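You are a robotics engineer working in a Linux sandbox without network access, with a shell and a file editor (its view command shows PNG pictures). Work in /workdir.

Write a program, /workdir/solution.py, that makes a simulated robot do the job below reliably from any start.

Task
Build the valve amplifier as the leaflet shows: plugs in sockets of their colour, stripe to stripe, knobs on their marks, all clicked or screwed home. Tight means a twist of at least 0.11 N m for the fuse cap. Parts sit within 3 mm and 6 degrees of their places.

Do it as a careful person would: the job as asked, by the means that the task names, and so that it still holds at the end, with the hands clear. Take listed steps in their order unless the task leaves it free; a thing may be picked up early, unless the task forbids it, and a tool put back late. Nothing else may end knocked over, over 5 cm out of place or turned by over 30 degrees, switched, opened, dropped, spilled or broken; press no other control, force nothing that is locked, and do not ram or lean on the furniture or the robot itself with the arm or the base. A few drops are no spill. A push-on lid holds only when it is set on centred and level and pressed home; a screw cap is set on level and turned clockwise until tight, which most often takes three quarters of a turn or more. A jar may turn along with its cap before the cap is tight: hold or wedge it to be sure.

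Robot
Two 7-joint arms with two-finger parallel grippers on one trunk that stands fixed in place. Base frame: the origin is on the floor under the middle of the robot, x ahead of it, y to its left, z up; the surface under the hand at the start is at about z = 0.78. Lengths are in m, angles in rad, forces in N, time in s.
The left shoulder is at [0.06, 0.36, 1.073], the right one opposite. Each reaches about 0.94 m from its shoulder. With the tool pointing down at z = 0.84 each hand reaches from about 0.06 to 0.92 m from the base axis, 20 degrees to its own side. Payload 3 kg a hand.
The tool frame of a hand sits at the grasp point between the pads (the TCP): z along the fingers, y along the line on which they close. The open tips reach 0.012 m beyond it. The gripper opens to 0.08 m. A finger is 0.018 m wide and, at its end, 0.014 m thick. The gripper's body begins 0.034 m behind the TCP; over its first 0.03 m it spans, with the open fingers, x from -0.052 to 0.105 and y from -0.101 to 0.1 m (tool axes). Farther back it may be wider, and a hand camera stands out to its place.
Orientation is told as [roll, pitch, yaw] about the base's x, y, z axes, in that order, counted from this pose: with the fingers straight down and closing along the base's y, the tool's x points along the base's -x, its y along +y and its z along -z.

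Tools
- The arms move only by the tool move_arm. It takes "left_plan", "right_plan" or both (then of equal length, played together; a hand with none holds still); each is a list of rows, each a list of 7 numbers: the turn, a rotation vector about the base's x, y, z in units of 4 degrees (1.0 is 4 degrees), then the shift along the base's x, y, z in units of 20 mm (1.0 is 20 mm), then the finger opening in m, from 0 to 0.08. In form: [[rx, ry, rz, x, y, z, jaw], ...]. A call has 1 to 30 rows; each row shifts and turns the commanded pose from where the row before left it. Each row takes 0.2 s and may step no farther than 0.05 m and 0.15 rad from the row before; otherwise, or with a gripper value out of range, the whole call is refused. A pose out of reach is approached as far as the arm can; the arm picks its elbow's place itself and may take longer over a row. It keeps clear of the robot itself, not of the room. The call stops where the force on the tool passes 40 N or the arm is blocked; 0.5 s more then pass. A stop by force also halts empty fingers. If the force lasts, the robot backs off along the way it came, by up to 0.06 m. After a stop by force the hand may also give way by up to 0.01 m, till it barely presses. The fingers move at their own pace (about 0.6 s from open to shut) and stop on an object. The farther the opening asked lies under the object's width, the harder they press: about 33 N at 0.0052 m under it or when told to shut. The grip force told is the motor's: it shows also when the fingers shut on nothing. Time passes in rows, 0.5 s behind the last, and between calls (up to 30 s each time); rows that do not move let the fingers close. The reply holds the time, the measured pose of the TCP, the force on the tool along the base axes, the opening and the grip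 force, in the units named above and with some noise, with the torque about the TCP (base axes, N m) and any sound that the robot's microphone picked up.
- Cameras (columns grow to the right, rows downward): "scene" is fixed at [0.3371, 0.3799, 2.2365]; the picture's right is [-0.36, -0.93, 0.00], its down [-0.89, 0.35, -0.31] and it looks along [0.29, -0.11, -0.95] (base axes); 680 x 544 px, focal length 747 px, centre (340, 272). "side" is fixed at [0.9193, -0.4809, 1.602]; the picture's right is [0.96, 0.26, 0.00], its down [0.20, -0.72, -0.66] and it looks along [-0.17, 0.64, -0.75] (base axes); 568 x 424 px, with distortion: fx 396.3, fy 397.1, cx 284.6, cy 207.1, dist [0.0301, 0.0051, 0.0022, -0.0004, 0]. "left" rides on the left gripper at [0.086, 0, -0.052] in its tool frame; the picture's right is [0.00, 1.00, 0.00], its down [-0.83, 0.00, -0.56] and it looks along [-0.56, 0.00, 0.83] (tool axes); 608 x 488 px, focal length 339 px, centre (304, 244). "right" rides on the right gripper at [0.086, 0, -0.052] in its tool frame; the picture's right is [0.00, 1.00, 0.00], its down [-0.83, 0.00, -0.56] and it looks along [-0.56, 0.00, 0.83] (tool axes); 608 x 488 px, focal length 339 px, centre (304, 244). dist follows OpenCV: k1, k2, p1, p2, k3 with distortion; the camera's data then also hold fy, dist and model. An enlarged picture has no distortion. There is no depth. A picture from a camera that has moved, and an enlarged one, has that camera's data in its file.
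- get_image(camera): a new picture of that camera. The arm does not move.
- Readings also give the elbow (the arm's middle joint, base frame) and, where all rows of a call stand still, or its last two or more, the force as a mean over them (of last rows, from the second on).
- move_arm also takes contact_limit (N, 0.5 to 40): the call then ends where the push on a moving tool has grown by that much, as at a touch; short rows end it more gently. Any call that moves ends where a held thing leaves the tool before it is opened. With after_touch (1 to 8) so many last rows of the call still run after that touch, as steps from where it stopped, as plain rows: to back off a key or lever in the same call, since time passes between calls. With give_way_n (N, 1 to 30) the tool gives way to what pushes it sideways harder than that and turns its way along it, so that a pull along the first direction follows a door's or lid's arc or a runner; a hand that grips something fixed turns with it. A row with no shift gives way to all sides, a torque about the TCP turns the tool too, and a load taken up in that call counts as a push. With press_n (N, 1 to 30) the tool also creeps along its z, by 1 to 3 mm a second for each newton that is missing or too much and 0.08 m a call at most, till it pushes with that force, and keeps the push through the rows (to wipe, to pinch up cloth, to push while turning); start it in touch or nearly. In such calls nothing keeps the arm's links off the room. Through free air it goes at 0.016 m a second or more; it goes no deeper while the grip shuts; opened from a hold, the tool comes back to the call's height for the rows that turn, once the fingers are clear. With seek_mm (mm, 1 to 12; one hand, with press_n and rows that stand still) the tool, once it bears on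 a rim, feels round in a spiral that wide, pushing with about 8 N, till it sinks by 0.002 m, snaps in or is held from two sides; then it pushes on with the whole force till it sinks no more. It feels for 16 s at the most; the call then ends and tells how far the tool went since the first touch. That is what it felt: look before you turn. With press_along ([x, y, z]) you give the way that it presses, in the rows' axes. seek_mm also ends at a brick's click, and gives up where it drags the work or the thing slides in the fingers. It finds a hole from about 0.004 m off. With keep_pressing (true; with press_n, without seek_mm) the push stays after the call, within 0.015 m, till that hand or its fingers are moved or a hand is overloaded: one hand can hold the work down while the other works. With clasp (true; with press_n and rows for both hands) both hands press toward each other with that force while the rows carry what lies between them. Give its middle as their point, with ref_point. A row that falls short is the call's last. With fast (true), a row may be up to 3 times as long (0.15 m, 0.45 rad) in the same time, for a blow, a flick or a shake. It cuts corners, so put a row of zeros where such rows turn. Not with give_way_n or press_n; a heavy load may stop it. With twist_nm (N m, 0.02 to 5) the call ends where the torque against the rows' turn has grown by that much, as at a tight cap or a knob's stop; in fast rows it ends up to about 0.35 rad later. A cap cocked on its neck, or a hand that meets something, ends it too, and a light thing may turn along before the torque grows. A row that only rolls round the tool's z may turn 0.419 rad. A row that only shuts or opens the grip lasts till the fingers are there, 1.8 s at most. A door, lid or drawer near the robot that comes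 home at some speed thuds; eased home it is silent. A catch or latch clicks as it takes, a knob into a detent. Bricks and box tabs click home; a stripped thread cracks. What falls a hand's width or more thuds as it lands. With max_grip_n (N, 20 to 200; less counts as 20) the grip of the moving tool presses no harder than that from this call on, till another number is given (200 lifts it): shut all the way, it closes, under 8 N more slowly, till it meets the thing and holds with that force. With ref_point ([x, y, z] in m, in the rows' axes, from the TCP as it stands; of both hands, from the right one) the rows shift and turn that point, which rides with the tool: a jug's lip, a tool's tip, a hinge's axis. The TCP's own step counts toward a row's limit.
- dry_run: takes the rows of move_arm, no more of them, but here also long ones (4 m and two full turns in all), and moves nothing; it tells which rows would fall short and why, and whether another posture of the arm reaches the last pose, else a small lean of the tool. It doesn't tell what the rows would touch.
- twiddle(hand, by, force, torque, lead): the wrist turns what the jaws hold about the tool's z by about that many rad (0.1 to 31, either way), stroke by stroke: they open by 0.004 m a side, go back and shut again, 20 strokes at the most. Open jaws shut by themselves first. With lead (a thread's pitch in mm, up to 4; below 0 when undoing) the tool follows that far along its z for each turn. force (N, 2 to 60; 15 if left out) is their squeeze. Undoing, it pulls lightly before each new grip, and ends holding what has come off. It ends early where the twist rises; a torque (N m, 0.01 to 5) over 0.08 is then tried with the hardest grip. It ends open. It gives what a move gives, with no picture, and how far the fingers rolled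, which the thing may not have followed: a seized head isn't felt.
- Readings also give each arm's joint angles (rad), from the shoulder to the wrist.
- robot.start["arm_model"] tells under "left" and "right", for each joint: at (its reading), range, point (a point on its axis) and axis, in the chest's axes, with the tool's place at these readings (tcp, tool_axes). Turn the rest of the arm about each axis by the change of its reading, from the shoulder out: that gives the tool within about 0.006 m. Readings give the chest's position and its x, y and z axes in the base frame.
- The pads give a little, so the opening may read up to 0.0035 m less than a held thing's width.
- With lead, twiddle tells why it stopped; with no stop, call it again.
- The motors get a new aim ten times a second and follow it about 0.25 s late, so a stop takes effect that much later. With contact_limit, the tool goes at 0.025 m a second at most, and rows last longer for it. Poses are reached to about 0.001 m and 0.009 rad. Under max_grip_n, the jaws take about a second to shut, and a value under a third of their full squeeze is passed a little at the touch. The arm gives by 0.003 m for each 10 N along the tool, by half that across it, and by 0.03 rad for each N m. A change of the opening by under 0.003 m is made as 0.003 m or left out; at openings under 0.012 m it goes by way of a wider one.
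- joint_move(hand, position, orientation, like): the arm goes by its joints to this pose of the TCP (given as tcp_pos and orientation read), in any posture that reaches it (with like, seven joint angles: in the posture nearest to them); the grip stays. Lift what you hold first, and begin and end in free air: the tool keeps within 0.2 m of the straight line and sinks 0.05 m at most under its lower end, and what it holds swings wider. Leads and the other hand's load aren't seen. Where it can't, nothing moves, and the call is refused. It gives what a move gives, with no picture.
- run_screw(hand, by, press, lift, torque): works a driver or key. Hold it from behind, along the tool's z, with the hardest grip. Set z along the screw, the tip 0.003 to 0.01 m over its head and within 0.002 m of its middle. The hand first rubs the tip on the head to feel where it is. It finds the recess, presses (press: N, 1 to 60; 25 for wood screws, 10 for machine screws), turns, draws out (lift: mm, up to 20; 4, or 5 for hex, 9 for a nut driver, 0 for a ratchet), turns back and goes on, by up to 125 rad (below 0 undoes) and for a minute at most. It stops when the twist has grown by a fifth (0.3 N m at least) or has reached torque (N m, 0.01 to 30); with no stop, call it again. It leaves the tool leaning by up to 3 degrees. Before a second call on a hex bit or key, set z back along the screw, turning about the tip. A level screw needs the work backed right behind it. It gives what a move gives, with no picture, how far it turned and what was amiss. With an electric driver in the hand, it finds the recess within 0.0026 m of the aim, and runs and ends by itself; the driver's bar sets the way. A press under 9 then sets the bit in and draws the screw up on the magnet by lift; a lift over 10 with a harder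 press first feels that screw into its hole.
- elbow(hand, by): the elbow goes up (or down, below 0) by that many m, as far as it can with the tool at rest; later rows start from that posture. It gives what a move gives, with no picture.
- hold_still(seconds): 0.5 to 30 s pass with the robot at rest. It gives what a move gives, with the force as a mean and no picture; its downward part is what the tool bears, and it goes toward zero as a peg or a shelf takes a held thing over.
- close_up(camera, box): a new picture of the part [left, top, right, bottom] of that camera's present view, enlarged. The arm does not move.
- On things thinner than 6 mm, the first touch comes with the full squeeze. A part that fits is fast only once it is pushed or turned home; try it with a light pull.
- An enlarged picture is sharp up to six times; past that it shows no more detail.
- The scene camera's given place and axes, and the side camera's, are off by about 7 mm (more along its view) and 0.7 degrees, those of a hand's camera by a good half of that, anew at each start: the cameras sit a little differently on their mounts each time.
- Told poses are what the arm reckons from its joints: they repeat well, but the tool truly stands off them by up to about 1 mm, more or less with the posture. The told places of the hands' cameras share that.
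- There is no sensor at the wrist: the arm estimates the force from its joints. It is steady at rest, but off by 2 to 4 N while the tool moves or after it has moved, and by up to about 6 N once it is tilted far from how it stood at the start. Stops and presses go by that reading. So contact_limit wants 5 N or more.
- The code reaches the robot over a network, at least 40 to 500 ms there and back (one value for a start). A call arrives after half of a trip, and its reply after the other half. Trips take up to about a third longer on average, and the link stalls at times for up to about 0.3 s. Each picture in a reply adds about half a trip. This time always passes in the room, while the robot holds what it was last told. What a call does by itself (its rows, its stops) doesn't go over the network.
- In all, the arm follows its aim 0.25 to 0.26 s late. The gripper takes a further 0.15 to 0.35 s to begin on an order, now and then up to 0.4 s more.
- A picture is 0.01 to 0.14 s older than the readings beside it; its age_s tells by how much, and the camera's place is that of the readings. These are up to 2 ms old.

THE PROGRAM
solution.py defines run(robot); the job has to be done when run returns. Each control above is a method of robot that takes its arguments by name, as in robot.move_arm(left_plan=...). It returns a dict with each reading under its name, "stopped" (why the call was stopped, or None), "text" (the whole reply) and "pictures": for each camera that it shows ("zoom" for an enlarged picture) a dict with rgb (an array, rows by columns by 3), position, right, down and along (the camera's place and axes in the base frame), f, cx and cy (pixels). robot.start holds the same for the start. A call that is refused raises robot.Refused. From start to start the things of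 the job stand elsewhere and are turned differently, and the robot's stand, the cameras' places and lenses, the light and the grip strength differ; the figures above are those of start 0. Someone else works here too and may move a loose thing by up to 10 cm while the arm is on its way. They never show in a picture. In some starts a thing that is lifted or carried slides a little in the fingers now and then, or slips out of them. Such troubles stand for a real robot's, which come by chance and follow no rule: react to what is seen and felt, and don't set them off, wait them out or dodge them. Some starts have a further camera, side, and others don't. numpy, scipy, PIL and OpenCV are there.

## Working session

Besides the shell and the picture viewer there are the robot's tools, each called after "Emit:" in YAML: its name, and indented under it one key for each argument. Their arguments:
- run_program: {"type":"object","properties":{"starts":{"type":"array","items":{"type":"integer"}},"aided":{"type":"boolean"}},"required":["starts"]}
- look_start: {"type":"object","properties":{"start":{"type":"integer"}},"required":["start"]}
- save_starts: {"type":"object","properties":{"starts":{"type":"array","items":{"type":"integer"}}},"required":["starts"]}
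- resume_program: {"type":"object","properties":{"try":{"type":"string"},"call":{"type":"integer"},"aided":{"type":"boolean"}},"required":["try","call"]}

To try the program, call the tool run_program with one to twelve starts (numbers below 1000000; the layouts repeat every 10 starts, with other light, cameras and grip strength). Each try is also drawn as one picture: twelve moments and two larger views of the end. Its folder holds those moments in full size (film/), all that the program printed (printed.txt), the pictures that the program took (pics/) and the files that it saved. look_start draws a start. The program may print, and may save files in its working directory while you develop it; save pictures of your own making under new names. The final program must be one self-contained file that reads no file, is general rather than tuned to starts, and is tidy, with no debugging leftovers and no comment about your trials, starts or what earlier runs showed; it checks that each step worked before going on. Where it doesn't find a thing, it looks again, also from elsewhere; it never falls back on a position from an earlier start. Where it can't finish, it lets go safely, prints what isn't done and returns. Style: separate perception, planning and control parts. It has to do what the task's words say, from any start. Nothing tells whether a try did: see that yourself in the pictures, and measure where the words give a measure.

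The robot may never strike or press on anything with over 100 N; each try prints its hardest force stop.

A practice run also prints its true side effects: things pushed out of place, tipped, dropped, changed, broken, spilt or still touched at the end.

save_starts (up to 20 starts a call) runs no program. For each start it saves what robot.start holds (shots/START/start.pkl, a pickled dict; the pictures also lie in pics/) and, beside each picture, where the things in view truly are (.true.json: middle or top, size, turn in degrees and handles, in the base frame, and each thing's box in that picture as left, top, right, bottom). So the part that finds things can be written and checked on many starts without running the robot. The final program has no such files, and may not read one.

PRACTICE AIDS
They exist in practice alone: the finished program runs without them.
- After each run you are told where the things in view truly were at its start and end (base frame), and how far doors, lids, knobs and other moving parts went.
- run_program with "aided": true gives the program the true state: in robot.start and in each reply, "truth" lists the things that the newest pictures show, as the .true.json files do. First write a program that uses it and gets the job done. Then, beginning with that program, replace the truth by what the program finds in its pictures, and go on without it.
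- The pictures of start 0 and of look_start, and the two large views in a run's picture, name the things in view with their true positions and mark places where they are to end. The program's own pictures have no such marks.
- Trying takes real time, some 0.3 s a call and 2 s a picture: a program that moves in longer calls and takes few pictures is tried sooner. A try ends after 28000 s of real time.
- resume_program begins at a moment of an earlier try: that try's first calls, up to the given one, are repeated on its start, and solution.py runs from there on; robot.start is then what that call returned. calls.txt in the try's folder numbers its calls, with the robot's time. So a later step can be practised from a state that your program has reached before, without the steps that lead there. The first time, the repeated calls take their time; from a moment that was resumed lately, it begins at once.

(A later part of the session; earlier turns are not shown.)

```bash
cd /workdir && wc -l src/*.py && cat dev/build.sh && cat /tmp/r0.txt | tail -40; cat /tmp/r1.txt | tail -40; cat dev/t_rand.py
```

```text
   145 src/00_head.py
   255 src/10_kit.py
   150 src/20_view.py
   108 src/22_chassis.py
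   314 src/24_fit.py
   148 src/26_search.py
   105 src/28_measure.py
    83 src/30_reach.py
   207 src/32_space.py
   329 src/34_plan.py
    81 src/36_sight.py
   215 src/40_arm.py
   119 src/42_lookout.py
   191 src/44_fitter.py
    74 src/46_run.py
  2524 total
#!/bin/sh
cd /workdir; if [ "$1" = final ]; then cat src/*.py > solution.py; else cat src/*.py dev/log.py $1 > solution.py; fi; python -c "import ast;ast.parse(open('solution.py').read())"
    return plan(part, self.bench.space(part, *others))
  File "/workdir/src/34_plan.py", line 267, in dislodge
    return first(push(turns[k], legs[k]) for k in itertools.islice(options, 30)
                 if self.advance(replace(part, pose=part.pose.shifted(ways[k])), space))
  File "/workdir/src/34_plan.py", line 60, in first
    return next(filter(None, moves), None)
  File "/workdir/src/34_plan.py", line 268, in <genexpr>
    if self.advance(replace(part, pose=part.pose.shifted(ways[k])), space))
       ~~~~~~~~~~~~^^^^^^^^^^^^^^^^^^^^^^^^^^^^^^^^^^^^^^^^^^^^^^^^^^^^^^^
  File "/workdir/src/34_plan.py", line 224, in advance
    move = cheapest([direct, self.detour(known, space, UPRIGHT, self.likely_seating)])
                             ~~~~~~~~~~~^^^^^^^^^^^^^^^^^^^^^^^^^^^^^^^^^^^^^^^^^^^^
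  File "/workdir/src/34_plan.py", line 204, in detour
    return cheapest(itertools.islice(options, 8 if part.standing else 4))
  File "/workdir/src/34_plan.py", line 56, in cheapest
    return min(filter(None, moves), key=lambda move: move.cost, default=None)
  File "/workdir/src/34_plan.py", line 203, in <genexpr>
    for move in self.rests(part, space, lean) if (after := onward(replace(part, pose=move.goal), space)))
                                                           ~~~~~~^^^^^^^^^^^^^^^^^^^^^^^^^^^^^^^^^^^^^^
  File "/workdir/src/34_plan.py", line 209, in likely_seating
    return first(self.seating(replace(part, pose=part.pose @ Pose(R=rot_z(turn * DEG))), space) for turn in turns)
  File "/workdir/src/34_plan.py", line 60, in first
    return next(filter(None, moves), None)
  File "/workdir/src/34_plan.py", line 209, in <genexpr>
    return first(self.seating(replace(part, pose=part.pose @ Pose(R=rot_z(turn * DEG))), space) for turn in turns)
                 ~~~~~~~~~~~~^^^^^^^^^^^^^^^^^^^^^^^^^^^^^^^^^^^^^^^^^^^^^^^^^^^^^^^^^^^^^^^^^^
  File "/workdir/src/34_plan.py", line 180, in seating
    moves = self.moves(part, [self.bench.seat_pose(part.kind, seat) for seat in seats], space, seating=True)
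  File "/workdir/src/34_plan.py", line 161, in moves
    at_start = self.add_costs(costs[some, None], hand, space, widths[some, None], starts @ styles[some, None], budget)
  File "/workdir/src/34_plan.py", line 132, in add_costs
    clear[clear] = space.gaps(posture.forearm[clear], FOREARM_POINTS, slice(-1, None))[0] > 10 * MM
                   ~~~~~~~~~~^^^^^^^^^^^^^^^^^^^^^^^^^^^^^^^^^^^^^^^^^^^^^^^^^^^^^^^^^
  File "/workdir/src/32_space.py", line 72, in gaps
    gaps.append([(world[..., 2] - heights.ravel()[cells]).min(axis=1) for heights in self.grown[levels]])
                 ~~~~~~~~~~~~~~~~~~~~~~~~~~~~~~~~~~~~~~~~~~~~^^^^^^^^
    def _amin(a, axis=None, out=None, keepdims=False,
    
KeyboardInterrupt
    m=P.next_move(kind)
  File "/workdir/src/34_plan.py", line 307, in next_move
    return self.move_for(waiting) or self.move_for([part for part in parts if part not in waiting])
                                     ~~~~~~~~~~~~~^^^^^^^^^^^^^^^^^^^^^^^^^^^^^^^^^^^^^^^^^^^^^^^^^
  File "/workdir/src/34_plan.py", line 298, in move_for
    if move := self.make_way(part, plan, undoing):
               ~~~~~~~~~~~~~^^^^^^^^^^^^^^^^^^^^^
  File "/workdir/src/34_plan.py", line 279, in make_way
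    move = move_without([])
  File "/workdir/src/34_plan.py", line 276, in move_without
    return plan(part, self.bench.space(part, *others))
  File "/workdir/src/34_plan.py", line 267, in dislodge
    return first(push(turns[k], legs[k]) for k in itertools.islice(options, 30)
                 if self.advance(replace(part, pose=part.pose.shifted(ways[k])), space))
  File "/workdir/src/34_plan.py", line 60, in first
    return next(filter(None, moves), None)
  File "/workdir/src/34_plan.py", line 268, in <genexpr>
    if self.advance(replace(part, pose=part.pose.shifted(ways[k])), space))
       ~~~~~~~~~~~~^^^^^^^^^^^^^^^^^^^^^^^^^^^^^^^^^^^^^^^^^^^^^^^^^^^^^^^
  File "/workdir/src/34_plan.py", line 224, in advance
    move = cheapest([direct, self.detour(known, space, UPRIGHT, self.likely_seating)])
                             ~~~~~~~~~~~^^^^^^^^^^^^^^^^^^^^^^^^^^^^^^^^^^^^^^^^^^^^
  File "/workdir/src/34_plan.py", line 203, in detour
    for move in self.rests(part, space, lean) if (after := onward(replace(part, pose=move.goal), space)))
                ~~~~~~~~~~^^^^^^^^^^^^^^^^^^^
  File "/workdir/src/34_plan.py", line 197, in rests
    moves = self.moves(part, [goal for goal, _ in places], space)
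  File "/workdir/src/34_plan.py", line 165, in moves
    totals = self.add_costs(paired.min(axis=1) + risks, hand, space, widths[some, None], tools, budget)
  File "/workdir/src/34_plan.py", line 136, in add_costs
    room = space.room(tools[some], gripping_points(width))
  File "/workdir/src/32_space.py", line 79, in room
    grades = np.clip(self.gaps(poses[some], points, slice(0, 4)) / self.HEADROOM[:4, None], 0, 1)
                     ~~~~~~~~~^^^^^^^^^^^^^^^^^^^^^^^^^^^^^^^^^^
  File "/workdir/src/32_space.py", line 71, in gaps
    cells = self._cells(world)
  File "/workdir/src/32_space.py", line 55, in _cells
    index = np.rint((local[..., :2] - self.LOW.astype(local.dtype)) / self.CELL).astype(np.int32)
            ~~~~~~~^^^^^^^^^^^^^^^^^^^^^^^^^^^^^^^^^^^^^^^^^^^^^^^^^^^^^^^^^^^^^
KeyboardInterrupt
from t_drop import *
pool={k:[] for k in LEAFLET}
for st in range(10):
    b=mkbench(st)
    for q in b.loose(*LEAFLET): pool[q.kind].append(b.chassis.inverse()@q.pose)
def layout(seed):
    rnd=np.random.default_rng(seed); ch=Pose([rnd.choice([.684,.734,.784],p=[.1,.6,.3]),rnd.choice(np.arange(-.06,.35,.05)),.834]); b=Bench(ch)
    b.parts=[Part(RING,ch@Pose([x,y,MAT.top])) for x in (.018,-.057,-.132) for y in (.245,.315,.385)]
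    for kind in rnd.permutation([k for k in LEAFLET for _ in k.seats]):
        while True:
            l=pool[kind][rnd.integers(len(pool[kind]))]; m=l.apply(kind.middle)
            if kind.plug and l.lean<.3: l=l@Pose(R=rot_z(rnd.uniform(0,7)))
            else:
                xy=m[:2]+rnd.normal(size=2)*.035
                if not(-.198<xy[0]<.196): continue
                z=MAT.top if abs(xy[1])<.45 else MAT.bottom
                l=Pose([*xy,z],rot_z(rnd.uniform(0,7)))
                if kind.plug: l=l@(Pose(.0195*UP,rot_y(85*DEG))@Pose(-kind.middle) if kind is RECTIFIER else lying_pose(kind,0))
            q=Part(kind,ch@l,.6,mark_seen=1); pts=q.pose.apply(skin(kind.shape,4*MM))
            if CHASSIS_BODY.holds(l.apply(skin(kind.shape,4*MM)),4*MM).any(): continue
            if any(o.kind.shape.holds(o.pose.inverse().apply(pts),0 if o.kind is RING else 1*MM).any() for o in b.parts if not(o.kind is RING and q.standing and kind.plug)): continue
            b.parts.append(q); break
    return b
if __name__=='__main__':
    for seed in eval(sys.argv[1]):
        b=layout(seed); t=time.time(); ok,o=sim(b,False)
        print(seed,'ok' if ok else 'BAD',b.chassis.p[:2],len(o),'%.0fs'%(time.time()-t),*[x for x in o if any(w in x for w in('FAIL','PUSH','UNDO','LOOP'))],'MB',__import__('resource').getrusage(0).ru_maxrss//1000,flush=True)
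```

```bash
cd /workdir && cat src/34_plan.py
```

```text
class Bench:
    """What is known about the chassis, the parts and the stand rings."""

    def __init__(self, chassis):
        self.chassis, self.parts = chassis, []
        self.spaces = lru_cache(4)(Space)

    def space(self, *without, floor=0.0):
        return self.spaces(self.chassis, tuple(part for part in self.parts if part not in without), floor)

    def swap(self, old, new):
        self.parts = [part for part in self.parts if part is not old] + ([new] if new else [])
        return new

    def loose(self, *kinds):
        return [part for part in self.parts if part.seat is None and part.kind in kinds]

    def built(self):
        return [part for part in self.parts if part.seat is not None]

    def missing(self, kind):
        return len(kind.seats) - sum(part.kind is kind for part in self.parts)

    def free_seats(self, kind):
        taken = [part.seat for part in self.parts if part.kind is kind]
        return [seat for seat in range(len(kind.seats)) if seat not in taken]

    def seat_pose(self, kind, seat):
        return self.chassis @ Pose(kind.seats[seat])

    def neighbours(self, part, gap, built=False):
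        """The loose parts, and the built ones if asked, that come nearer to this one than the gap, the nearest first."""
        gaps = {other: gap_between(part, other) for other in self.loose(*LEAFLET) + built * self.built() if other is not part}
        return sorted((other for other in gaps if gaps[other] < gap), key=gaps.get)


def gap_between(a, b):
    spines = [part.pose.apply(np.linspace(0, 2 * part.kind.middle, 9)) for part in (a, b)]
    return level_distance(spines[0][:, None], spines[1]).min() - a.kind.shape.radius - b.kind.shape.radius


@dataclass
class Move:
    """One hand takes a part and sets it down again or, where the width is nil, pushes it along with shut fingers."""
    part: Part
    hand: str
    grip: Pose              # the tool in the part's frame
    width: float
    goal: Pose
    cost: float
    seat: int = None
    ring: Part = None


def cheapest(moves):
    return min(filter(None, moves), key=lambda move: move.cost, default=None)


def first(moves):
    return next(filter(None, moves), None)


UPRIGHT, ON_SIDE, UPSIDE_DOWN = 0.0, np.pi / 2, np.pi
LEAST_GAP = 2.5 * MM        # between a part and each open finger
PUSH_GAP = 5 * MM           # between a part and the shut fingers before they push it


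@cache
def gripping_points(width, gap=LEAST_GAP):
    """The hand, with the fingers both on a part and open."""
    return np.concatenate([hand_points(width + 2 * gap), solid_points(finger_solids(width)[:2], 6.5 * MM)])


@cache
def grip_styles(kind):
    """Tool poses in a part's frame that pinch it along its y axis, the widths held, and their costs.

    There are two rows of costs: for a move to a resting place and for one to the seat.
    """
    # Columns: tilt, skew and slope of the tool in degrees; height, sideways shift and retreat of the pads in millimetres.
    rows = grid(range(-180, 180, 10 if kind.plug else 5), [0], [0], kind.grip_heights / MM, [0], [0, 2.5, 5, 7.5, 9.5])
    if kind is COVER:
        rows = np.vstack([rows, grid(range(-45, 46, 5), range(-24, 25, 8), range(-14, 15, 7), [40, 46, 51], range(-21, 22, 7), [0])])
    (tilt, skew, slope), (height, aside, retreat) = rows.T[:3] * DEG, rows.T[3:] * MM
    axes, askew = rot_z(skew) @ rot_x(slope) @ rot_y(tilt) @ TOOL_DOWN, np.hypot(skew, slope)
    grips = Pose(np.column_stack([aside, 0 * aside, height]) - (PAD_AHEAD + retreat)[:, None] * axes[..., 2], axes)
    points, rank = skin(kind.shape, 1 * MM), abs(height[:, None] - kind.grip_heights).argmin(axis=1)
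    widths = np.array([np.ptp(points[abs(points[:, 2] - z) < 10 * MM, 0]) for z in kind.grip_heights])[rank]
    pinched = [grips.apply(7.5 * MM * UP) + side * (widths / 2 - 4 * MM)[:, None] * axes[..., 1] for side in (-1, 1)]
    sound = [k for k in np.flatnonzero(kind.shape.holds(np.array(pinched)).all(axis=0))
             if not kind.shape.holds(grips[k].apply(HAND_POINTS), 4 * MM).any()]
    widths = np.minimum((widths + 18 * MM * np.sin(askew)) / np.cos(askew), FULL_OPENING - 2 * LEAST_GAP).round(3)
    costs = (0.06 * rank + 6 * askew + 0.015 * (retreat / MM) ** 2
             + 0.002 * (aside / MM) ** 2 + 0.006 * ((height - kind.grip_heights[rank]) / MM) ** 2)
    seating = tilt_cost(grips) + np.where((askew > 0) | (tilt != 0) & (kind.fastening == "screw"), np.inf, 0)
    if kind is KNOB:        # the flats of its skirt would turn it, so it is built in with the pads above them
        lowest = grips.apply(finger_solids(0)[0][0].hull)[..., 2].min(axis=1)
        grips = grips.raised(np.maximum(KNOB_SKIRT + 1 * MM - lowest, 0) * (rank == 0))
        seating += np.where(rank == 0, 0, np.inf)
        costs += np.where((rank == 0) & (retreat > 6 * MM), np.inf, 0)
    return grips[sound], widths[sound], np.array([costs, costs + seating])[:, sound]


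def tilt_cost(tools):
    tilt = np.pi - tools.lean
    return np.where(tilt < 72 * DEG, 0.25 * tilt + 0.5 * tilt ** 2, np.inf)


class Planner:
    """Chooses the next move: straight to a seat if it can, else by way of a resting place."""

    BETWEEN_ARMS = np.array([0.6, 0.0, 0.0])
    NEAR = 0.09             # a part within this distance may be in the hand's way
    DETOUR = 0.6            # the cost of setting a part down on the way

    def __init__(self, bench, reaches):
        self.bench, self.reaches = bench, reaches
        self.random, self.whim = np.random.default_rng(0), 0.0
        self.hemmed_in = None

    def add_costs(self, costs, hand, space, widths, tools, budget):
        """Adds how awkward it is to hold a part with the tool at these poses. What passes the budget becomes infinite."""
        shape, reach = tools.p.shape[:-1], self.reaches[hand]
        costs, widths, tools = np.broadcast_to(costs, shape).flatten(), np.broadcast_to(widths, shape).ravel(), Pose.stack([tools])
        slope = abs(tools.R[:, 2, 1])
        costs += np.where(slope < 0.55, 2 * slope + tilt_cost(tools) + self.whim * self.random.random(len(costs)), np.inf)
        some = np.flatnonzero(costs < budget)
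        if len(some):
            posture = reach.posture(tools[some])
            ease = np.minimum(posture.ease, reach.posture(tools[some].raised(0.08)).ease)
            clear = (ease > 0) & ~space.at_lamp(tools[some].raised(0.08))
            clear[clear] = space.gaps(posture.forearm[clear], FOREARM_POINTS, slice(-1, None))[0] > 10 * MM
            costs[some] += np.where(clear, 0.8 * (1 - ease), np.inf)
        for width in np.unique(widths):
            some = (costs < budget) & (widths == width)
            room = space.room(tools[some], gripping_points(width))
            costs[some] += np.where(room > 0, 1.2 * (1 - room), np.inf)
        return np.where(costs < budget, costs, np.inf).reshape(shape)

    def moves(self, part, goals, space, seating=False):
        """For each goal a good move that brings the part there, or None. A goal may be turned about its axis."""
        kind, best = part.kind, [None] * len(goals)
        if not goals or space.covers(part):
            return best
        turns = np.arange(0, 360, 90 if kind is COVER else 10) * DEG
        picking = turns + (0 if part.standing or kind is COVER else bearing(part.pose.R[2]))
        askew = 1 - np.cos(kind.symmetry * (turns - picking[:, None]))
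        stripe_averted = kind.plug * (np.cos(turns) < 0.8)
        askew = np.where(askew < 1e-3, 0.25 * stripe_averted, np.inf) if seating else 0.2 * askew * part.standing
        starts, ends = part.pose @ spins(picking), Pose.stack(goals)[:, None, None] @ spins(turns)
        risks = space.hazard(Pose.stack(goals).p)[:, None, None] * (not seating)
        styles, widths, costs = grip_styles(kind)
        costs = costs[int(seating)]
        bounds = costs + sum(tilt_cost(poses @ styles[:, None]).min(axis=1) for poses in (starts, ends[0]))
        order = np.argsort(bounds)
        for some, hand in itertools.product(np.split(order, np.arange(2, 30) ** 3), HANDS):
            budget = cheapest(best).cost + 0.3 if any(best) else 12
            some = some[bounds[some] < budget - 0.3]
            if not len(some):
                continue
            at_start = self.add_costs(costs[some, None], hand, space, widths[some, None], starts @ styles[some, None], budget)
            useful = np.isfinite(at_start).any(axis=1)
            some, paired = some[useful], at_start[useful, :, None] + askew
            tools = ends @ styles[some, None]
            totals = self.add_costs(paired.min(axis=1) + risks, hand, space, widths[some, None], tools, budget)
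            for goal, total in enumerate(totals):
                for style, turn in zip(*np.unravel_index(np.argsort(total, axis=None)[:3], total.shape) if total.size else ()):
                    if total[style, turn] < (best[goal].cost if best[goal] else np.inf):
                        grip = Pose(R=rot_z(picking[paired[style, :, turn].argmin()])) @ styles[some[style]]
                        move = Move(part, hand, grip, widths[some[style]], tools[goal, style, turn] @ grip.inverse(), total[style, turn])
                        best[goal] = move if self.can_carry(move, space) else best[goal]
        return best

    def can_carry(self, move, space):
        points = np.concatenate([hand_points(move.width)[::3], load_points(move.part.kind, move.grip)])
        return route(self.reaches[move.hand], space, move.part.pose @ move.grip, move.goal @ move.grip, points, True) is not None

    def seating(self, part, space):
        seats = self.bench.free_seats(part.kind)[:1 if part.kind is KNOB else None]
        moves = self.moves(part, [self.bench.seat_pose(part.kind, seat) for seat in seats], space, seating=True)
        return cheapest(replace(move, seat=seat) for move, seat in zip(moves, seats) if move)

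    def rests(self, part, space, lean, away_from=None):
        """Moves that stand a plug in a free ring, or set a part on the bare mat: upright, on its side or upside down."""
        kind, wishes = part.kind, [part.middle, self.BETWEEN_ARMS, space.roomiest]
        if lean == ON_SIDE:
            places = [(spot @ lying_pose(kind, yaw * DEG), None)
                      for spot in space.bare_spots(kind.size + 6 * MM, wishes) for yaw in range(0, 360, 45)]
        elif kind.plug:
            rings = [ring for ring in self.bench.loose(RING) if space.is_free(ring.pose.p + RING_HEIGHT * UP, kind.shape.radius)]
            places = [(Pose(ring.pose.p + RING_HEIGHT * UP, self.bench.chassis.R), ring) for ring in rings if lean == UPRIGHT]
        else:
            places = [(spot if lean == UPRIGHT else end_for_end(spot, kind.shape), None)
                      for spot in space.bare_spots(kind.width / 2 + 12 * MM, 3 * wishes)]
        if away_from:
            places = [(goal, ring) for goal, ring in places if gap_between(replace(part, pose=goal), away_from) > self.NEAR]
        moves = self.moves(part, [goal for goal, _ in places], space)
        return sorted((replace(move, ring=ring) for move, (_, ring) in zip(moves, places) if move), key=lambda move: move.cost)

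    def detour(self, part, space, lean, onward):
        """The best move to a resting place, counting the cost of going on from there."""
        options = (replace(move, cost=move.cost + self.DETOUR + after.cost)
                   for move in self.rests(part, space, lean) if (after := onward(replace(part, pose=move.goal), space)))
        return cheapest(itertools.islice(options, 8 if part.standing else 4))

    def likely_seating(self, part, space):
        """A move to a seat for a part whose way round may not be known yet."""
        turns = (0, 90, 180, 270) if part.kind.mark and not part.marked else (0,)
        return first(self.seating(replace(part, pose=part.pose @ Pose(R=rot_z(turn * DEG))), space) for turn in turns)

    def righting(self, part, space):
        """A move that stands a part up or, if it is upside down, lays it where it can be stood up."""
        if part.pose.lean > 120 * DEG:
            return self.detour(part, space, ON_SIDE, self.righting)
        return cheapest(self.rests(part, space, UPRIGHT))

    def advance(self, part, space):
        """The best move that brings a part nearer to its seat, or None."""
        mark_hidden = part.kind.mark and not part.marked and part.doubt <= MEASURED
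        direct = self.likely_seating(part, space) if part.standing and not mark_hidden else None
        if direct and direct.cost < 2 * self.DETOUR:
            return replace(direct, part=part)
        known = replace(part, mark_seen=part.mark_seen * part.standing)
        move = cheapest([direct, self.detour(known, space, UPRIGHT, self.likely_seating)])
        for lean in (ON_SIDE, UPSIDE_DOWN):
            if not move and part.pose.lean > lean - 60 * DEG:
                move = self.detour(part, space, lean, self.righting)
        if not move:
            move = cheapest(self.rests(part, space, UPRIGHT))
            move = move if move and (move.cost > 4 * self.DETOUR or not part.standing) else None
        return move and replace(move, part=part)

    def push(self, part, space, way):
        """The best move that pushes a part this way, or None."""
        yaw, tilt, slope, depth, aside = grid(np.arange(0, 360, 15) * DEG, np.arange(-45, 46, 15) * DEG,
                                              np.array([-14, 0, 14]) * DEG, np.array([9, 6, 3]) * MM, np.array([-5, 0, 5]) * MM).T
        axes = rot_z(yaw + self.bench.chassis.yaw) @ rot_x(slope) @ rot_y(tilt) @ TOOL_DOWN
        line = Pose(part.middle, rot_z(bearing(way)))
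        body = (line.inverse() @ part.pose).apply(skin(part.kind.shape, 3 * MM))
        tips = Pose(np.zeros((len(axes), 3)), line.R.T @ axes).apply(solid_points(finger_solids(0)[:2], 20 * MM))
        rear = body[abs(body[:, 1]) < 20 * MM, 0].min() - PUSH_GAP
        places = np.column_stack([rear - tips[..., 0].max(axis=1), aside - tips[..., 1].mean(axis=1), -depth - tips[..., 2].min(axis=1)])
        tools = Pose(line.apply(places), axes)
        grips = part.pose.inverse() @ tools
        moves = []
        for hand in HANDS:
            costs = 0.25 * (abs(aside) - depth + 9 * MM) / MM + abs(axes[..., 1] @ unit(way))
            for travelled in spaced(0, way, 10 * MM):
                costs = self.add_costs(costs, hand, space, 0.0, tools.shifted(travelled), 30)
                costs[np.argsort(costs)[600:]] = np.inf
            moves.append(first(Move(part, hand, grips[k], 0.0, part.pose.shifted(way), costs[k]) for k in np.argsort(costs)
                               if costs[k] < np.inf and not part.kind.shape.holds(grips[k].apply(hand_points(0)), 1 * MM).any()))
        return cheapest(moves)

    def dislodge(self, part, space):
        """A push toward the nearest place at which a part could be gripped, or None."""
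        lengthwise = part.pose.yaw if abs(part.pose.axis[2]) > 0.87 else bearing(part.pose.axis)
        turns = np.concatenate([np.arange(0, 360, 15) * DEG, np.arange(0, 360, 90) * DEG + self.bench.chassis.yaw - lengthwise])
        turns, distances = grid(turns, np.array([25, 45, 65, 85, 110, 160]) * MM).T
        directions = heading(lengthwise + turns)
        ways, legs = distances[:, None] * directions, np.minimum(distances, 45 * MM)
        rolling_off = abs(np.sin(turns)) * np.maximum(directions @ -self.bench.chassis.R[:, 0], 0) * (not part.standing)
        costs = (10 * distances + 0.8 * abs(np.sin(2 * turns)) + 2 * space.hazard(part.middle + ways) + 4 * rolling_off
                 + self.whim * self.random.random(len(ways)))
        push = cache(lambda turn, distance: self.push(part, space, heading(lengthwise + turn) * (distance + PUSH_GAP)))
        options = (k for k in np.argsort(costs) if space.lets_slide(part, ways[k]) and push(turns[k], legs[k]))
        return first(push(turns[k], legs[k]) for k in itertools.islice(options, 30)
                     if self.advance(replace(part, pose=part.pose.shifted(ways[k])), space))

    def clear_away(self, other, part):
        return first(cheapest(self.rests(other, self.bench.space(other), lean, part)) for lean in (UPRIGHT, ON_SIDE))

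    def make_way(self, part, plan, undoing):
        """The move that a plan has for a part or, before it, one that clears away a part which thwarts that plan."""
        def move_without(others):
            return plan(part, self.bench.space(part, *others))

        near = blocking = self.bench.neighbours(part, self.NEAR, undoing)
        move = move_without([])
        if move or not near or not move_without(near):
            return move
        for other in sorted(reversed(near), key=lambda other: np.inf if other.seat is None else LEAFLET.index(other.kind)):
            rest = [some for some in blocking if some is not other]
            encloses = other.kind is SHIELD and any(gap_between(other, some) < -20 * MM for some in rest)
            blocking = rest if rest and not encloses and move_without(rest) else blocking
        order = sorted(blocking, key=lambda other: -LEAFLET.index(other.kind)) + self.bench.neighbours(part, self.NEAR)
        return first(self.clear_away(other, part) for other in order)

    def move_for(self, parts):
        """A move for one of these parts, or for one that is in its way. What has fallen on the deck comes first."""
        def rank(part):
            return 1 if part.standing else 0 if part.middle[2] > self.bench.chassis.p[2] else 2

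        for _, group in itertools.groupby(sorted(parts, key=rank), rank):
            if move := cheapest(self.advance(part, self.bench.space(part)) for part in group):
                return move
        for undoing, plan, part in itertools.product((False, True), (self.advance, self.dislodge), parts):
            if move := self.make_way(part, plan, undoing):
                self.hemmed_in = part
                return move
        return None

    def next_move(self, kind):
        """The next move toward building in this kind of part, or None. A part for which way was made keeps its turn."""
        parts = self.bench.loose(kind)
        waiting = [part for part in parts if self.hemmed_in and level_distance(part.middle, self.hemmed_in.middle) < 20 * MM]
        return self.move_for(waiting) or self.move_for([part for part in parts if part not in waiting])

    @staticmethod
    def has_room(space, width, tool):
        return space.room(Pose.stack([tool]), hand_points(width))[0] > 0

    @staticmethod
    def opening(space, width, tool):
        """The widest useful opening for which the fingers have room."""
        gaps = [gap for gap in (9 * MM, 6 * MM, 4 * MM) if space.room(Pose.stack([tool]), gripping_points(width, gap))[0] >= 0.5]
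        return min(width + 2 * max(gaps, default=LEAST_GAP), FULL_OPENING)

    def stroke(self, hand, space, kind, tool):
        """Where a clockwise stroke about the tool's axis should begin, and how far it may turn."""
        turns = np.arange(-40, 41, 2) * DEG
        tools = tool @ spins(turns)
        free = (space.room(tools, gripping_points(kind.width, 7 * MM)) >= 0.5) & (self.reaches[hand].posture(tools).ease > 0)
        stretches = ndimage.label(free | (abs(turns) < 3 * DEG))[0]
        begin, end = np.flatnonzero(stretches == stretches[len(turns) // 2])[[0, -1]]
        spare = max(end - begin - 18, 0) // 2
        return tools[begin + spare], min(turns[end - spare] - turns[begin + spare], 36 * DEG)
```

```bash
cd /workdir && cat src/46_run.py src/00_head.py src/10_kit.py
```

```text
class Builder:
    """Works through the leaflet."""

    TRIES = 12              # setbacks that one step of the leaflet may have

    def __init__(self, robot):
        self.crew = Crew(robot)
        self.lookout = Lookout(robot, self.crew)
        self.bench = self.lookout.bench
        self.planner = Planner(self.bench, {hand: arm.reach for hand, arm in self.crew.arms.items()})

    @property
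    def undone(self):
        return [kind for kind in LEAFLET if self.bench.free_seats(kind)]

    def build(self):
        """Builds in as much as it can, clears the hands and returns the kinds of part that are not done."""
        self.lookout.survey()
        for _ in 2 * LEAFLET:       # a step comes up again if one of its parts had to be taken out of the way
            if not self.undone or not self.do_step(self.undone[0]):
                break
        with suppress(Setback):
            self.crew.park(self.bench.space())
        return self.undone

    def do_step(self, kind):
        """Builds in all parts of a kind, going about it a little differently after each setback."""
        for attempt in range(self.TRIES):
            self.planner.whim = 0.2 * attempt
            try:
                self.fit_all(kind)
                return True
            except Setback as setback:
                print(f"Setback: {setback}.")
                self.crew.free_hands()
                if not isinstance(setback, Doubt):
                    with suppress(Setback):
                        self.lookout.survey()
        return False

    def fit_all(self, kind):
        for _ in range(25):
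            if not self.bench.free_seats(kind):
                return
            if not self.bench.loose(kind):
                raise Setback(f"a {kind.name} has not been found")
            Fitter(self.choose_move(kind), self.crew, self.planner, self.lookout).run()
        raise Setback(f"the {kind.name} gets no nearer to its seat")

    def choose_move(self, kind):
        """Plans a move, and plans again after a close look at the part that it takes."""
        for part in self.bench.loose(*LEAFLET):
            if part.doubt > SIGHTED:
                self.refresh(part)
        while True:
            move = self.planner.next_move(kind)
            if not move:
                raise Setback(f"no way was found to take a {kind.name}")
            if move.part.doubt <= MEASURED:
                return move
            self.refresh(move.part, move.hand)

    def refresh(self, part, hand=None):
        if not self.bench.swap(part, self.lookout.examine(part, hand)):
            raise Setback(f"a {part.kind.name} is not where it was")


def run(robot):
    try:
        undone = Builder(robot).build()
    except Setback as setback:
        print(f"Setback: {setback}.")
        undone = LEAFLET
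    print(f"Not done: {', '.join(kind.name for kind in undone)}." if undone else "The amplifier is built.")
"""Builds the valve amplifier kit in the order of its leaflet.

The file has five parts: geometry, the kit's dimensions, perception, planning and control.
Lengths are in metres and angles in radians; poses are given in the robot's base frame.
"""
import itertools
from contextlib import suppress
from dataclasses import dataclass, replace
from functools import cache, cached_property, lru_cache

import cv2
import numpy as np
from scipy import ndimage
from scipy.linalg import block_diag
from scipy.optimize import least_squares
from scipy.spatial.transform import Rotation

# ======================================================================================
# Geometry
# ======================================================================================

MM = 0.001
DEG = np.pi / 180
UP = np.array([0.0, 0.0, 1.0])
TOOL_DOWN = np.diag([-1.0, 1.0, -1.0])
HANDS = ("left", "right")


def unit(v):
    return v / np.maximum(np.linalg.norm(v, axis=-1, keepdims=True), 1e-12)


def dot(a, b):
    return np.sum(a * b, axis=-1)


def wrap(angle):
    return (angle + np.pi) % (2 * np.pi) - np.pi


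def rotation(vector):
    return Rotation.from_rotvec(vector).as_matrix()


def rotation_vector(matrix):
    return Rotation.from_matrix(matrix).as_rotvec()


def rot_x(angle):
    return rotation(np.multiply.outer(angle, [1.0, 0.0, 0.0]))


def rot_y(angle):
    return rotation(np.multiply.outer(angle, [0.0, 1.0, 0.0]))


def rot_z(angle):
    return rotation(np.multiply.outer(angle, UP))


def heading(angle):
    """The level unit vector at this angle from the x axis."""
    angle = np.asarray(angle, float)
    return np.stack([np.cos(angle), np.sin(angle), np.zeros_like(angle)], axis=-1)


def bearing(v):
    return np.arctan2(v[..., 1], v[..., 0])


def swing(a, b):
    """The shortest rotation vector that takes the unit vector a to b."""
    axis = np.cross(a, b)
    return unit(axis) * np.arctan2(np.linalg.norm(axis, axis=-1), dot(a, b))[..., None]


def level_distance(a, b):
    return np.linalg.norm((np.asarray(a) - b)[..., :2], axis=-1)


class Pose:
    """A position p with axes R, or an array of them."""

    def __init__(self, p=(0.0, 0.0, 0.0), R=np.eye(3)):
        self.p = np.asarray(p, float)
        self.R = np.asarray(R, float)

    def __matmul__(self, other):
        return Pose(self.p + (self.R @ other.p[..., None])[..., 0], self.R @ other.R)

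    def __getitem__(self, index):
        return Pose(self.p[index], self.R[index])

    def __len__(self):
        return len(self.p)

    @staticmethod
    def stack(poses):
        return Pose(np.concatenate([q.p.reshape(-1, 3) for q in poses]),
                    np.concatenate([q.R.reshape(-1, 3, 3) for q in poses]))

    @property
    def axis(self):
        return self.R[..., 2]

    @property
    def yaw(self):
        return bearing(self.R[..., 0])

    @property
    def lean(self):
        return np.arccos(np.clip(self.R[..., 2, 2], -1, 1))

    def inverse(self):
        back = np.swapaxes(self.R, -1, -2)
        return Pose(-(back @ self.p[..., None])[..., 0], back)

    def apply(self, points):
        points = np.asarray(points, float)
        if points.ndim == 1:
            return self.p + self.R @ points
        return points @ np.swapaxes(self.R, -1, -2) + self.p[..., None, :]

    def shifted(self, by):
        p = self.p + by
        return Pose(p, np.broadcast_to(self.R, p.shape + (3,)))

    def raised(self, by):
        return self.shifted(np.multiply.outer(by, UP))

    def turned(self, vector, about):
        turn = rotation(vector)
        return Pose(about + turn @ (self.p - about), turn @ self.R)


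def close_by(a, b, leeway=1.0):
    offset = a.inverse() @ b
    return max(np.linalg.norm(offset.p) / (2.5 * MM), np.linalg.norm(rotation_vector(offset.R)) / 0.025) < leeway


def spins(angles):
    """Poses at the origin that are turned about z."""
    return Pose(np.zeros((len(angles), 3)), rot_z(angles))


# ======================================================================================
# The kit
#
# The chassis frame lies on the deck under the black socket, x toward the transformers.
# A part's frame lies in the face that it sits on; at home its axes are the chassis's, so
# a plug's stripe is on its -x side and a knob's pointer on its +x side.
# ======================================================================================

TABLE_HEIGHT = 0.78
MAT_THICKNESS = 8 * MM
DECK_HEIGHT = 46 * MM
SOCKET_HEIGHT = 12 * MM
RING_HEIGHT = 13 * MM
PLUG_RADIUS = 15.5 * MM
KNOB_SKIRT = 9 * MM


def spaced(low, high, step):
    return np.linspace(low, high, int(np.ceil(np.max(np.abs(np.subtract(high, low))) / step)) + 1)


def grid(*ticks):
    return np.stack(np.meshgrid(*ticks), axis=-1).reshape(-1, len(ticks))


def inner_ticks(low, high, step):
    ticks = spaced(low, high, step)
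    return (ticks[1:] + ticks[:-1]) / 2


def exposed(shape, points, eye):
    """Which points on a shape's skin it does not hide from the eye."""
    along = np.array([1, 2, *range(4, 80, 4)])[:, None, None] * MM
    return ~shape.holds(points + along * unit(eye - points), -0.2 * MM).any(axis=0)


class Turned:
    """A solid of revolution about z, from (z, radius) pairs in millimetres; its rims show as edges."""

    def __init__(self, *profile, rims=(), bore=-np.inf):
        self.profile, self.rims, self.bore = np.array(profile) * MM, np.array(rims) * MM, bore * MM
        self.bottom, self.top = self.profile[[0, -1], 0]
        self.hollow = bore > 0
        self.radius = self.profile[:, 1].max()
        self.hull = np.concatenate([r * heading(np.arange(16) * np.pi / 8) + z * UP for z, r in self.profile])

    def radius_at(self, z):
        return np.interp(z, *self.profile.T, left=0, right=0)

    def holds(self, points, margin=0.0):
        r, z = np.hypot(points[..., 0], points[..., 1]), points[..., 2]
        radius = self.radius_at(np.clip(z, self.bottom + 1e-6, self.top - 1e-6))
        return (r < radius + margin) & (r > self.bore - margin) & (z > self.bottom - margin) & (z < self.top + margin)

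    def surface(self, step):
        corners = [(self.bottom, 0), *self.profile, (self.top, 0)]
        circles = np.concatenate([spaced(a, b, step)[1:] for a, b in zip(corners, corners[1:])])
        return np.concatenate([r * heading(spaced(0, 2 * np.pi, step / max(r, step))) + z * UP for z, r in circles])

    def outline(self, eye, step):
        """Points on the edges that are seen from the eye, and the edges' directions."""
        points, tangents = [], []
        for (z0, r0), (z1, r1) in zip(self.profile, self.profile[1:]):
            if z1 - z0 < step:
                continue
            slope, heights = (r1 - r0) / (z1 - z0), inner_ticks(0, z1 - z0, step)[:, None]
            cosine = (r0 + slope * (eye[2] - z0)) / max(np.hypot(*eye[:2]), 1e-6)
            for side in (-1, 1) if abs(cosine) < 0.95 else ():
                outward = heading(bearing(eye) + side * np.arccos(cosine))
                line = r0 * outward + z0 * UP + heights * (slope * outward + UP)
                points.append(line[exposed(self, line, eye)])
                tangents.append(np.ones_like(points[-1]) * unit(slope * outward + UP))
        for z, r in self.rims:
            outward = heading(inner_ticks(0, 2 * np.pi, step / r))
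            skin = self.radius_at(np.array([z - 1e-5, z + 1e-5])).min()
            outward = outward[exposed(self, max(r, skin) * outward + z * UP, eye)]
            points.append(r * outward + z * UP)
            tangents.append(np.cross(UP, outward))
        return np.concatenate(points), np.concatenate(tangents)


class Block:
    """A box, from its x, y and z ranges in millimetres; seams run round it at the given heights."""

    hollow = False

    def __init__(self, *ranges, seams=()):
        self.low, self.high = np.array(ranges).T * MM
        self.seams = np.array(seams) * MM
        self.bottom, self.top = self.low[2], self.high[2]
        self.radius = np.linalg.norm((self.high - self.low)[:2]) / 2
        self.hull = self.surface(60 * MM)

    def holds(self, points, margin=0.0):
        return np.all((points > self.low - margin) & (points < self.high + margin), axis=-1)

    def surface(self, step):
        faces = []
        for axis in range(3):
            ticks = [spaced(a, b, step) if k != axis else [a, b] for k, (a, b) in enumerate(zip(self.low, self.high))]
            faces.append(grid(*ticks))
        return np.concatenate(faces)

    def outline(self, eye, step):
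        """Points on the edges that are seen from the eye, and the edges' directions."""
        points, tangents = [], []
        for axis in range(3):
            ticks = [*zip(self.low[:2], self.high[:2]), (self.bottom, self.top, *self.seams)]
            ticks[axis] = inner_ticks(self.low[axis], self.high[axis], step)
            points.append(grid(*ticks))
            tangents.append(np.tile(np.eye(3)[axis], (len(points[-1]), 1)))
        points, tangents = np.concatenate(points), np.concatenate(tangents)
        seen = exposed(self, points, eye)
        return points[seen], tangents[seen]


def rod(bottom, top, radius, bore=-np.inf):
    return Turned((bottom, radius), (top, radius), bore=bore)


@dataclass
class Mark:
    """A line that tells how a part is turned."""
    ends: np.ndarray            # as (z, radius)
    bearing: float
    width: float
    contrast: int               # 1 for a bright line, -1 for a dark one


STRIPE = Mark(np.array([(3, 15.9), (16, 15.9)]) * MM, np.pi, 3 * MM, 1)
POINTER = Mark(np.array([(20, 4.5), (20, 9.5)]) * MM, 0.0, 2 * MM, -1)


@dataclass(eq=False)
class Kind:
    """A sort of part. Its lengths are given in millimetres."""
    name: str
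    shape: object
    looks: list                 # pairs of a material and a solid that shows it from every side
    seats: tuple = ()           # where such parts go, in the chassis frame
    symmetry: int = 0           # ways round that it fits; 0 for any
    fastening: str = "rest"     # "rest", "snap" or "screw"
    lead_in: float = 0          # height over its seat at which it meets its counterpart
    grip_heights: tuple = ()    # where the pads may hold it, the best first
    mark: Mark = None

    def __post_init__(self):
        self.seats, self.grip_heights = np.array(self.seats) * MM, np.array(self.grip_heights) * MM
        self.lead_in *= MM
        self.plug = self.mark is STRIPE
        self.middle = UP * (self.shape.bottom + self.shape.top) / 2
        self.size = np.linalg.norm(self.shape.hull - self.middle, axis=1).max()
        self.width = np.ptp(self.shape.hull[:, 0])


def plug(name, body, rims, looks, places, grip_heights):
    base = [(-11, 2.5), (-9, 4), (0, 4), (0, 15.5), (18.5, 15.5)]
    shape = Turned(*base, *body, rims=[*base[-2:], *rims])
    return Kind(name, shape, looks, [(x, y, SOCKET_HEIGHT / MM) for x, y in places], 1, "snap", 11, grip_heights, STRIPE)


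PLUG_BASE, CAN, CAN_TOP = rod(0, 18.5, 15.5), rod(0, 70, 15.5), rod(68.5, 73, 13)
COVER_BOX = Block((-28.7, 28.7), (-26.7, 26.7), (0.2, 51.8), seams=[48.9])
COVER = Kind(
    "transformer cover", COVER_BOX, [("black", COVER_BOX)],
    [(72, y, 0) for y in (0, -132, 132)], 2, "rest", 48, (40, 12))
CAPACITOR = plug(
    "capacitor can", [(70, 15.5), (71, 13)], [(70, 15.5), (71, 13)], [("blue", CAN)],
    [(72, -64), (72, 64)], (60, 52, 66, 44, 36, 28, 20, 12, 4))
RECTIFIER = plug(
    "rectifier valve", [(18.5, 14.5), (56.5, 21), (76, 15), (89, 13.5), (95, 3)], [(27, 11.5), (73.5, 11.3), (84.4, 11.5)],
    [("black", PLUG_BASE), ("glass", Turned((18.5, 14.5), (56.5, 21), (89, 13), (95, 3)))], [(0, 0)], (84, 56.5, 10, 3))
POWER = plug(
    "power valve", [(18.5, 14.5), (85, 14.5), (92.5, 9.5), (95, 3)], [(27, 11.5), (73.5, 11.3), (84.4, 11.5)],
    [("brown", PLUG_BASE), ("glass", Turned((18.5, 14.5), (87, 14.5), (95, 5)))], [(0, y) for y in (-135, -72, 72, 135)], (76, 68, 83, 60, 52, 44, 36, 28, 10, 3))
DRIVER = plug(
    "driver valve", [(18.5, 14), (53.5, 14), (60, 10), (63, 3)], [(27, 11.5), (42, 11.4), (52.4, 11.5)],
    [("red", PLUG_BASE), ("glass", Turned((18.5, 14), (55, 14), (63, 5)))], [(-68, -98), (-68, 98)], (46, 39, 52, 32, 10, 3))
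SHIELD = Kind(
    "valve shield", Turned((0, 19), (56, 19), rims=[(z, r) for z in (0, 56) for r in (16.5, 19)]),
    [("metal", rod(54.5, 57, 19, bore=16.5))], [(-68, -98, 0), (-68, 98, 0)], 0, "rest", 76, (46, 38, 28))
SHIELD_FOOT = rod(-1, 1.5, 19, bore=16.5)
KNOB = Kind(
    "control knob", Turned((0, 12), (8.5, 12), (8.5, 11.2), (18.6, 10.8), rims=[(0, 12), (8.4, 12), (18.6, 10.6)]),
    [("cream", Turned((0, 12), (18, 11)))], [(-74, y, 1) for y in (0, -45, 45)], 1, "snap", 8, (15, 12, 5), POINTER)
JEWEL = Kind(
    "pilot jewel", Turned((0, 10.1), (9, 10.1), (13.7, 9.1), (15.5, 4), rims=[(0, 10.1), (9, 10), (13.7, 9)]),
    [("green", Turned((0, 10.2), (13.5, 9.7)))], [(-82, -151, 3)], 0, "snap", 10, (11, 4))
FUSE_CAP = Kind(
    "fuse cap", Turned((0, 12.7), (20, 12.7), rims=[(0, 12.6), (9.6, 12.7), (19.8, 12.5)]),
    [("black", rod(0, 20, 12.7))], [(-82, 151, 4.7)], 0, "screw", 9, (20, 5))
LEAFLET = (COVER, CAPACITOR, RECTIFIER, POWER, DRIVER, SHIELD, KNOB, JEWEL, FUSE_CAP)

RING = Kind("stand ring", Turned((0, 18), (13, 18), rims=[(0, 18), (12.7, 18), (12.7, 11.7)]),
            [("wood", rod(11, 13, 17, bore=13))])
CHASSIS_BODY = Block((-113, 105), (-177, 177), (-DECK_HEIGHT / MM, 0))
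CHASSIS_SOLIDS = (
    [(CHASSIS_BODY, np.zeros(3))]
    + [(Block((-113, 105), (-4.5, 4.5), (0, 2)), np.array([0, side * 172.5, 0]) * MM) for side in (-1, 1)]
    + [(Block((-24, 24), (-22, 22), (0, 48)), seat) for seat in COVER.seats]
    + [(Turned((-12, 15.5), (0, 15.5)), seat) for kind in LEAFLET if kind.plug for seat in kind.seats]
    + [(Turned((-1, 3), (8, 3)), seat) for seat in KNOB.seats]
    + [(Turned((-4, 11), (0, 11), (0, 6), (10, 6)), kind.seats[0]) for kind in (JEWEL, FUSE_CAP)])
MAT = Block((-205, 197), (-450, 450), (-(DECK_HEIGHT + MAT_THICKNESS) / MM, -DECK_HEIGHT / MM))


MEASURED, SIGHTED, DISTURBED = 0.5 * MM, 2.5 * MM, 7 * MM
GLIMPSED, LEGIBLE, PLAIN = 0.3, 0.74, 0.88


@dataclass(eq=False, frozen=True)
class Part:
    kind: Kind
    pose: Pose
    score: float = 0.0      # how well it fitted the pictures
    doubt: float = SIGHTED  # how far it may be from that pose
    seat: int = None        # the seat that it has been built into
    mark_seen: float = 0.0  # from 0 to 1, how well the stripe, pointer or rim that tells its way round has been seen

    @property
    def marked(self):
        return self.mark_seen > LEGIBLE

    @property
    def middle(self):
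        return self.pose.apply(self.kind.middle)

    @property
    def standing(self):
        return self.pose.lean < 30 * DEG


FULL_OPENING = 80 * MM
PAD_AHEAD = 3.4 * MM        # from the TCP to the middle of the pads
CAMERA_MOUNT = Pose([0.087, 0.0, -0.053], rot_y(-34.2 * DEG) @ rot_z(np.pi / 2))


def finger_solids(opening):
    """The two fingers as blocks in the tool frame."""
    steps = [((-9, 9), (0, 14.5), (-5, 12)), ((-9.5, 9.5), (8, 19), (-12, -5)),
             ((-10, 10), (11, 23), (-19, -12)), ((-10.5, 10.5), (10, 26), (-34, -19))]
    return [(Block(*ranges), Pose(R=rot_z(turn)) @ Pose([0, opening / 2, 0]))
            for ranges in steps for turn in (0, np.pi)]


HAND_SOLIDS = [
    (Block((-21, 21), (-101, 101), (-48, -34)), Pose()),
    (Block((-25, 25), (-103, 103), (-66, -48)), Pose()),
    (Block((-31, 31), (-104, 104), (-105, -66)), Pose()),
    (Block((-52, -25), (-16, 16), (-82, -45)), Pose()),
    (Block((-15, 15), (-13, 13), (-12, 12)), Pose([0.088, 0, -0.066], CAMERA_MOUNT.R)),
    (Block((-32, 32), (-6, 6), (-6, 6)), Pose([0.056, 0, -0.083], rot_y(-20 * DEG))),
    (Turned((-290, 48), (-100, 45)), Pose())]
```

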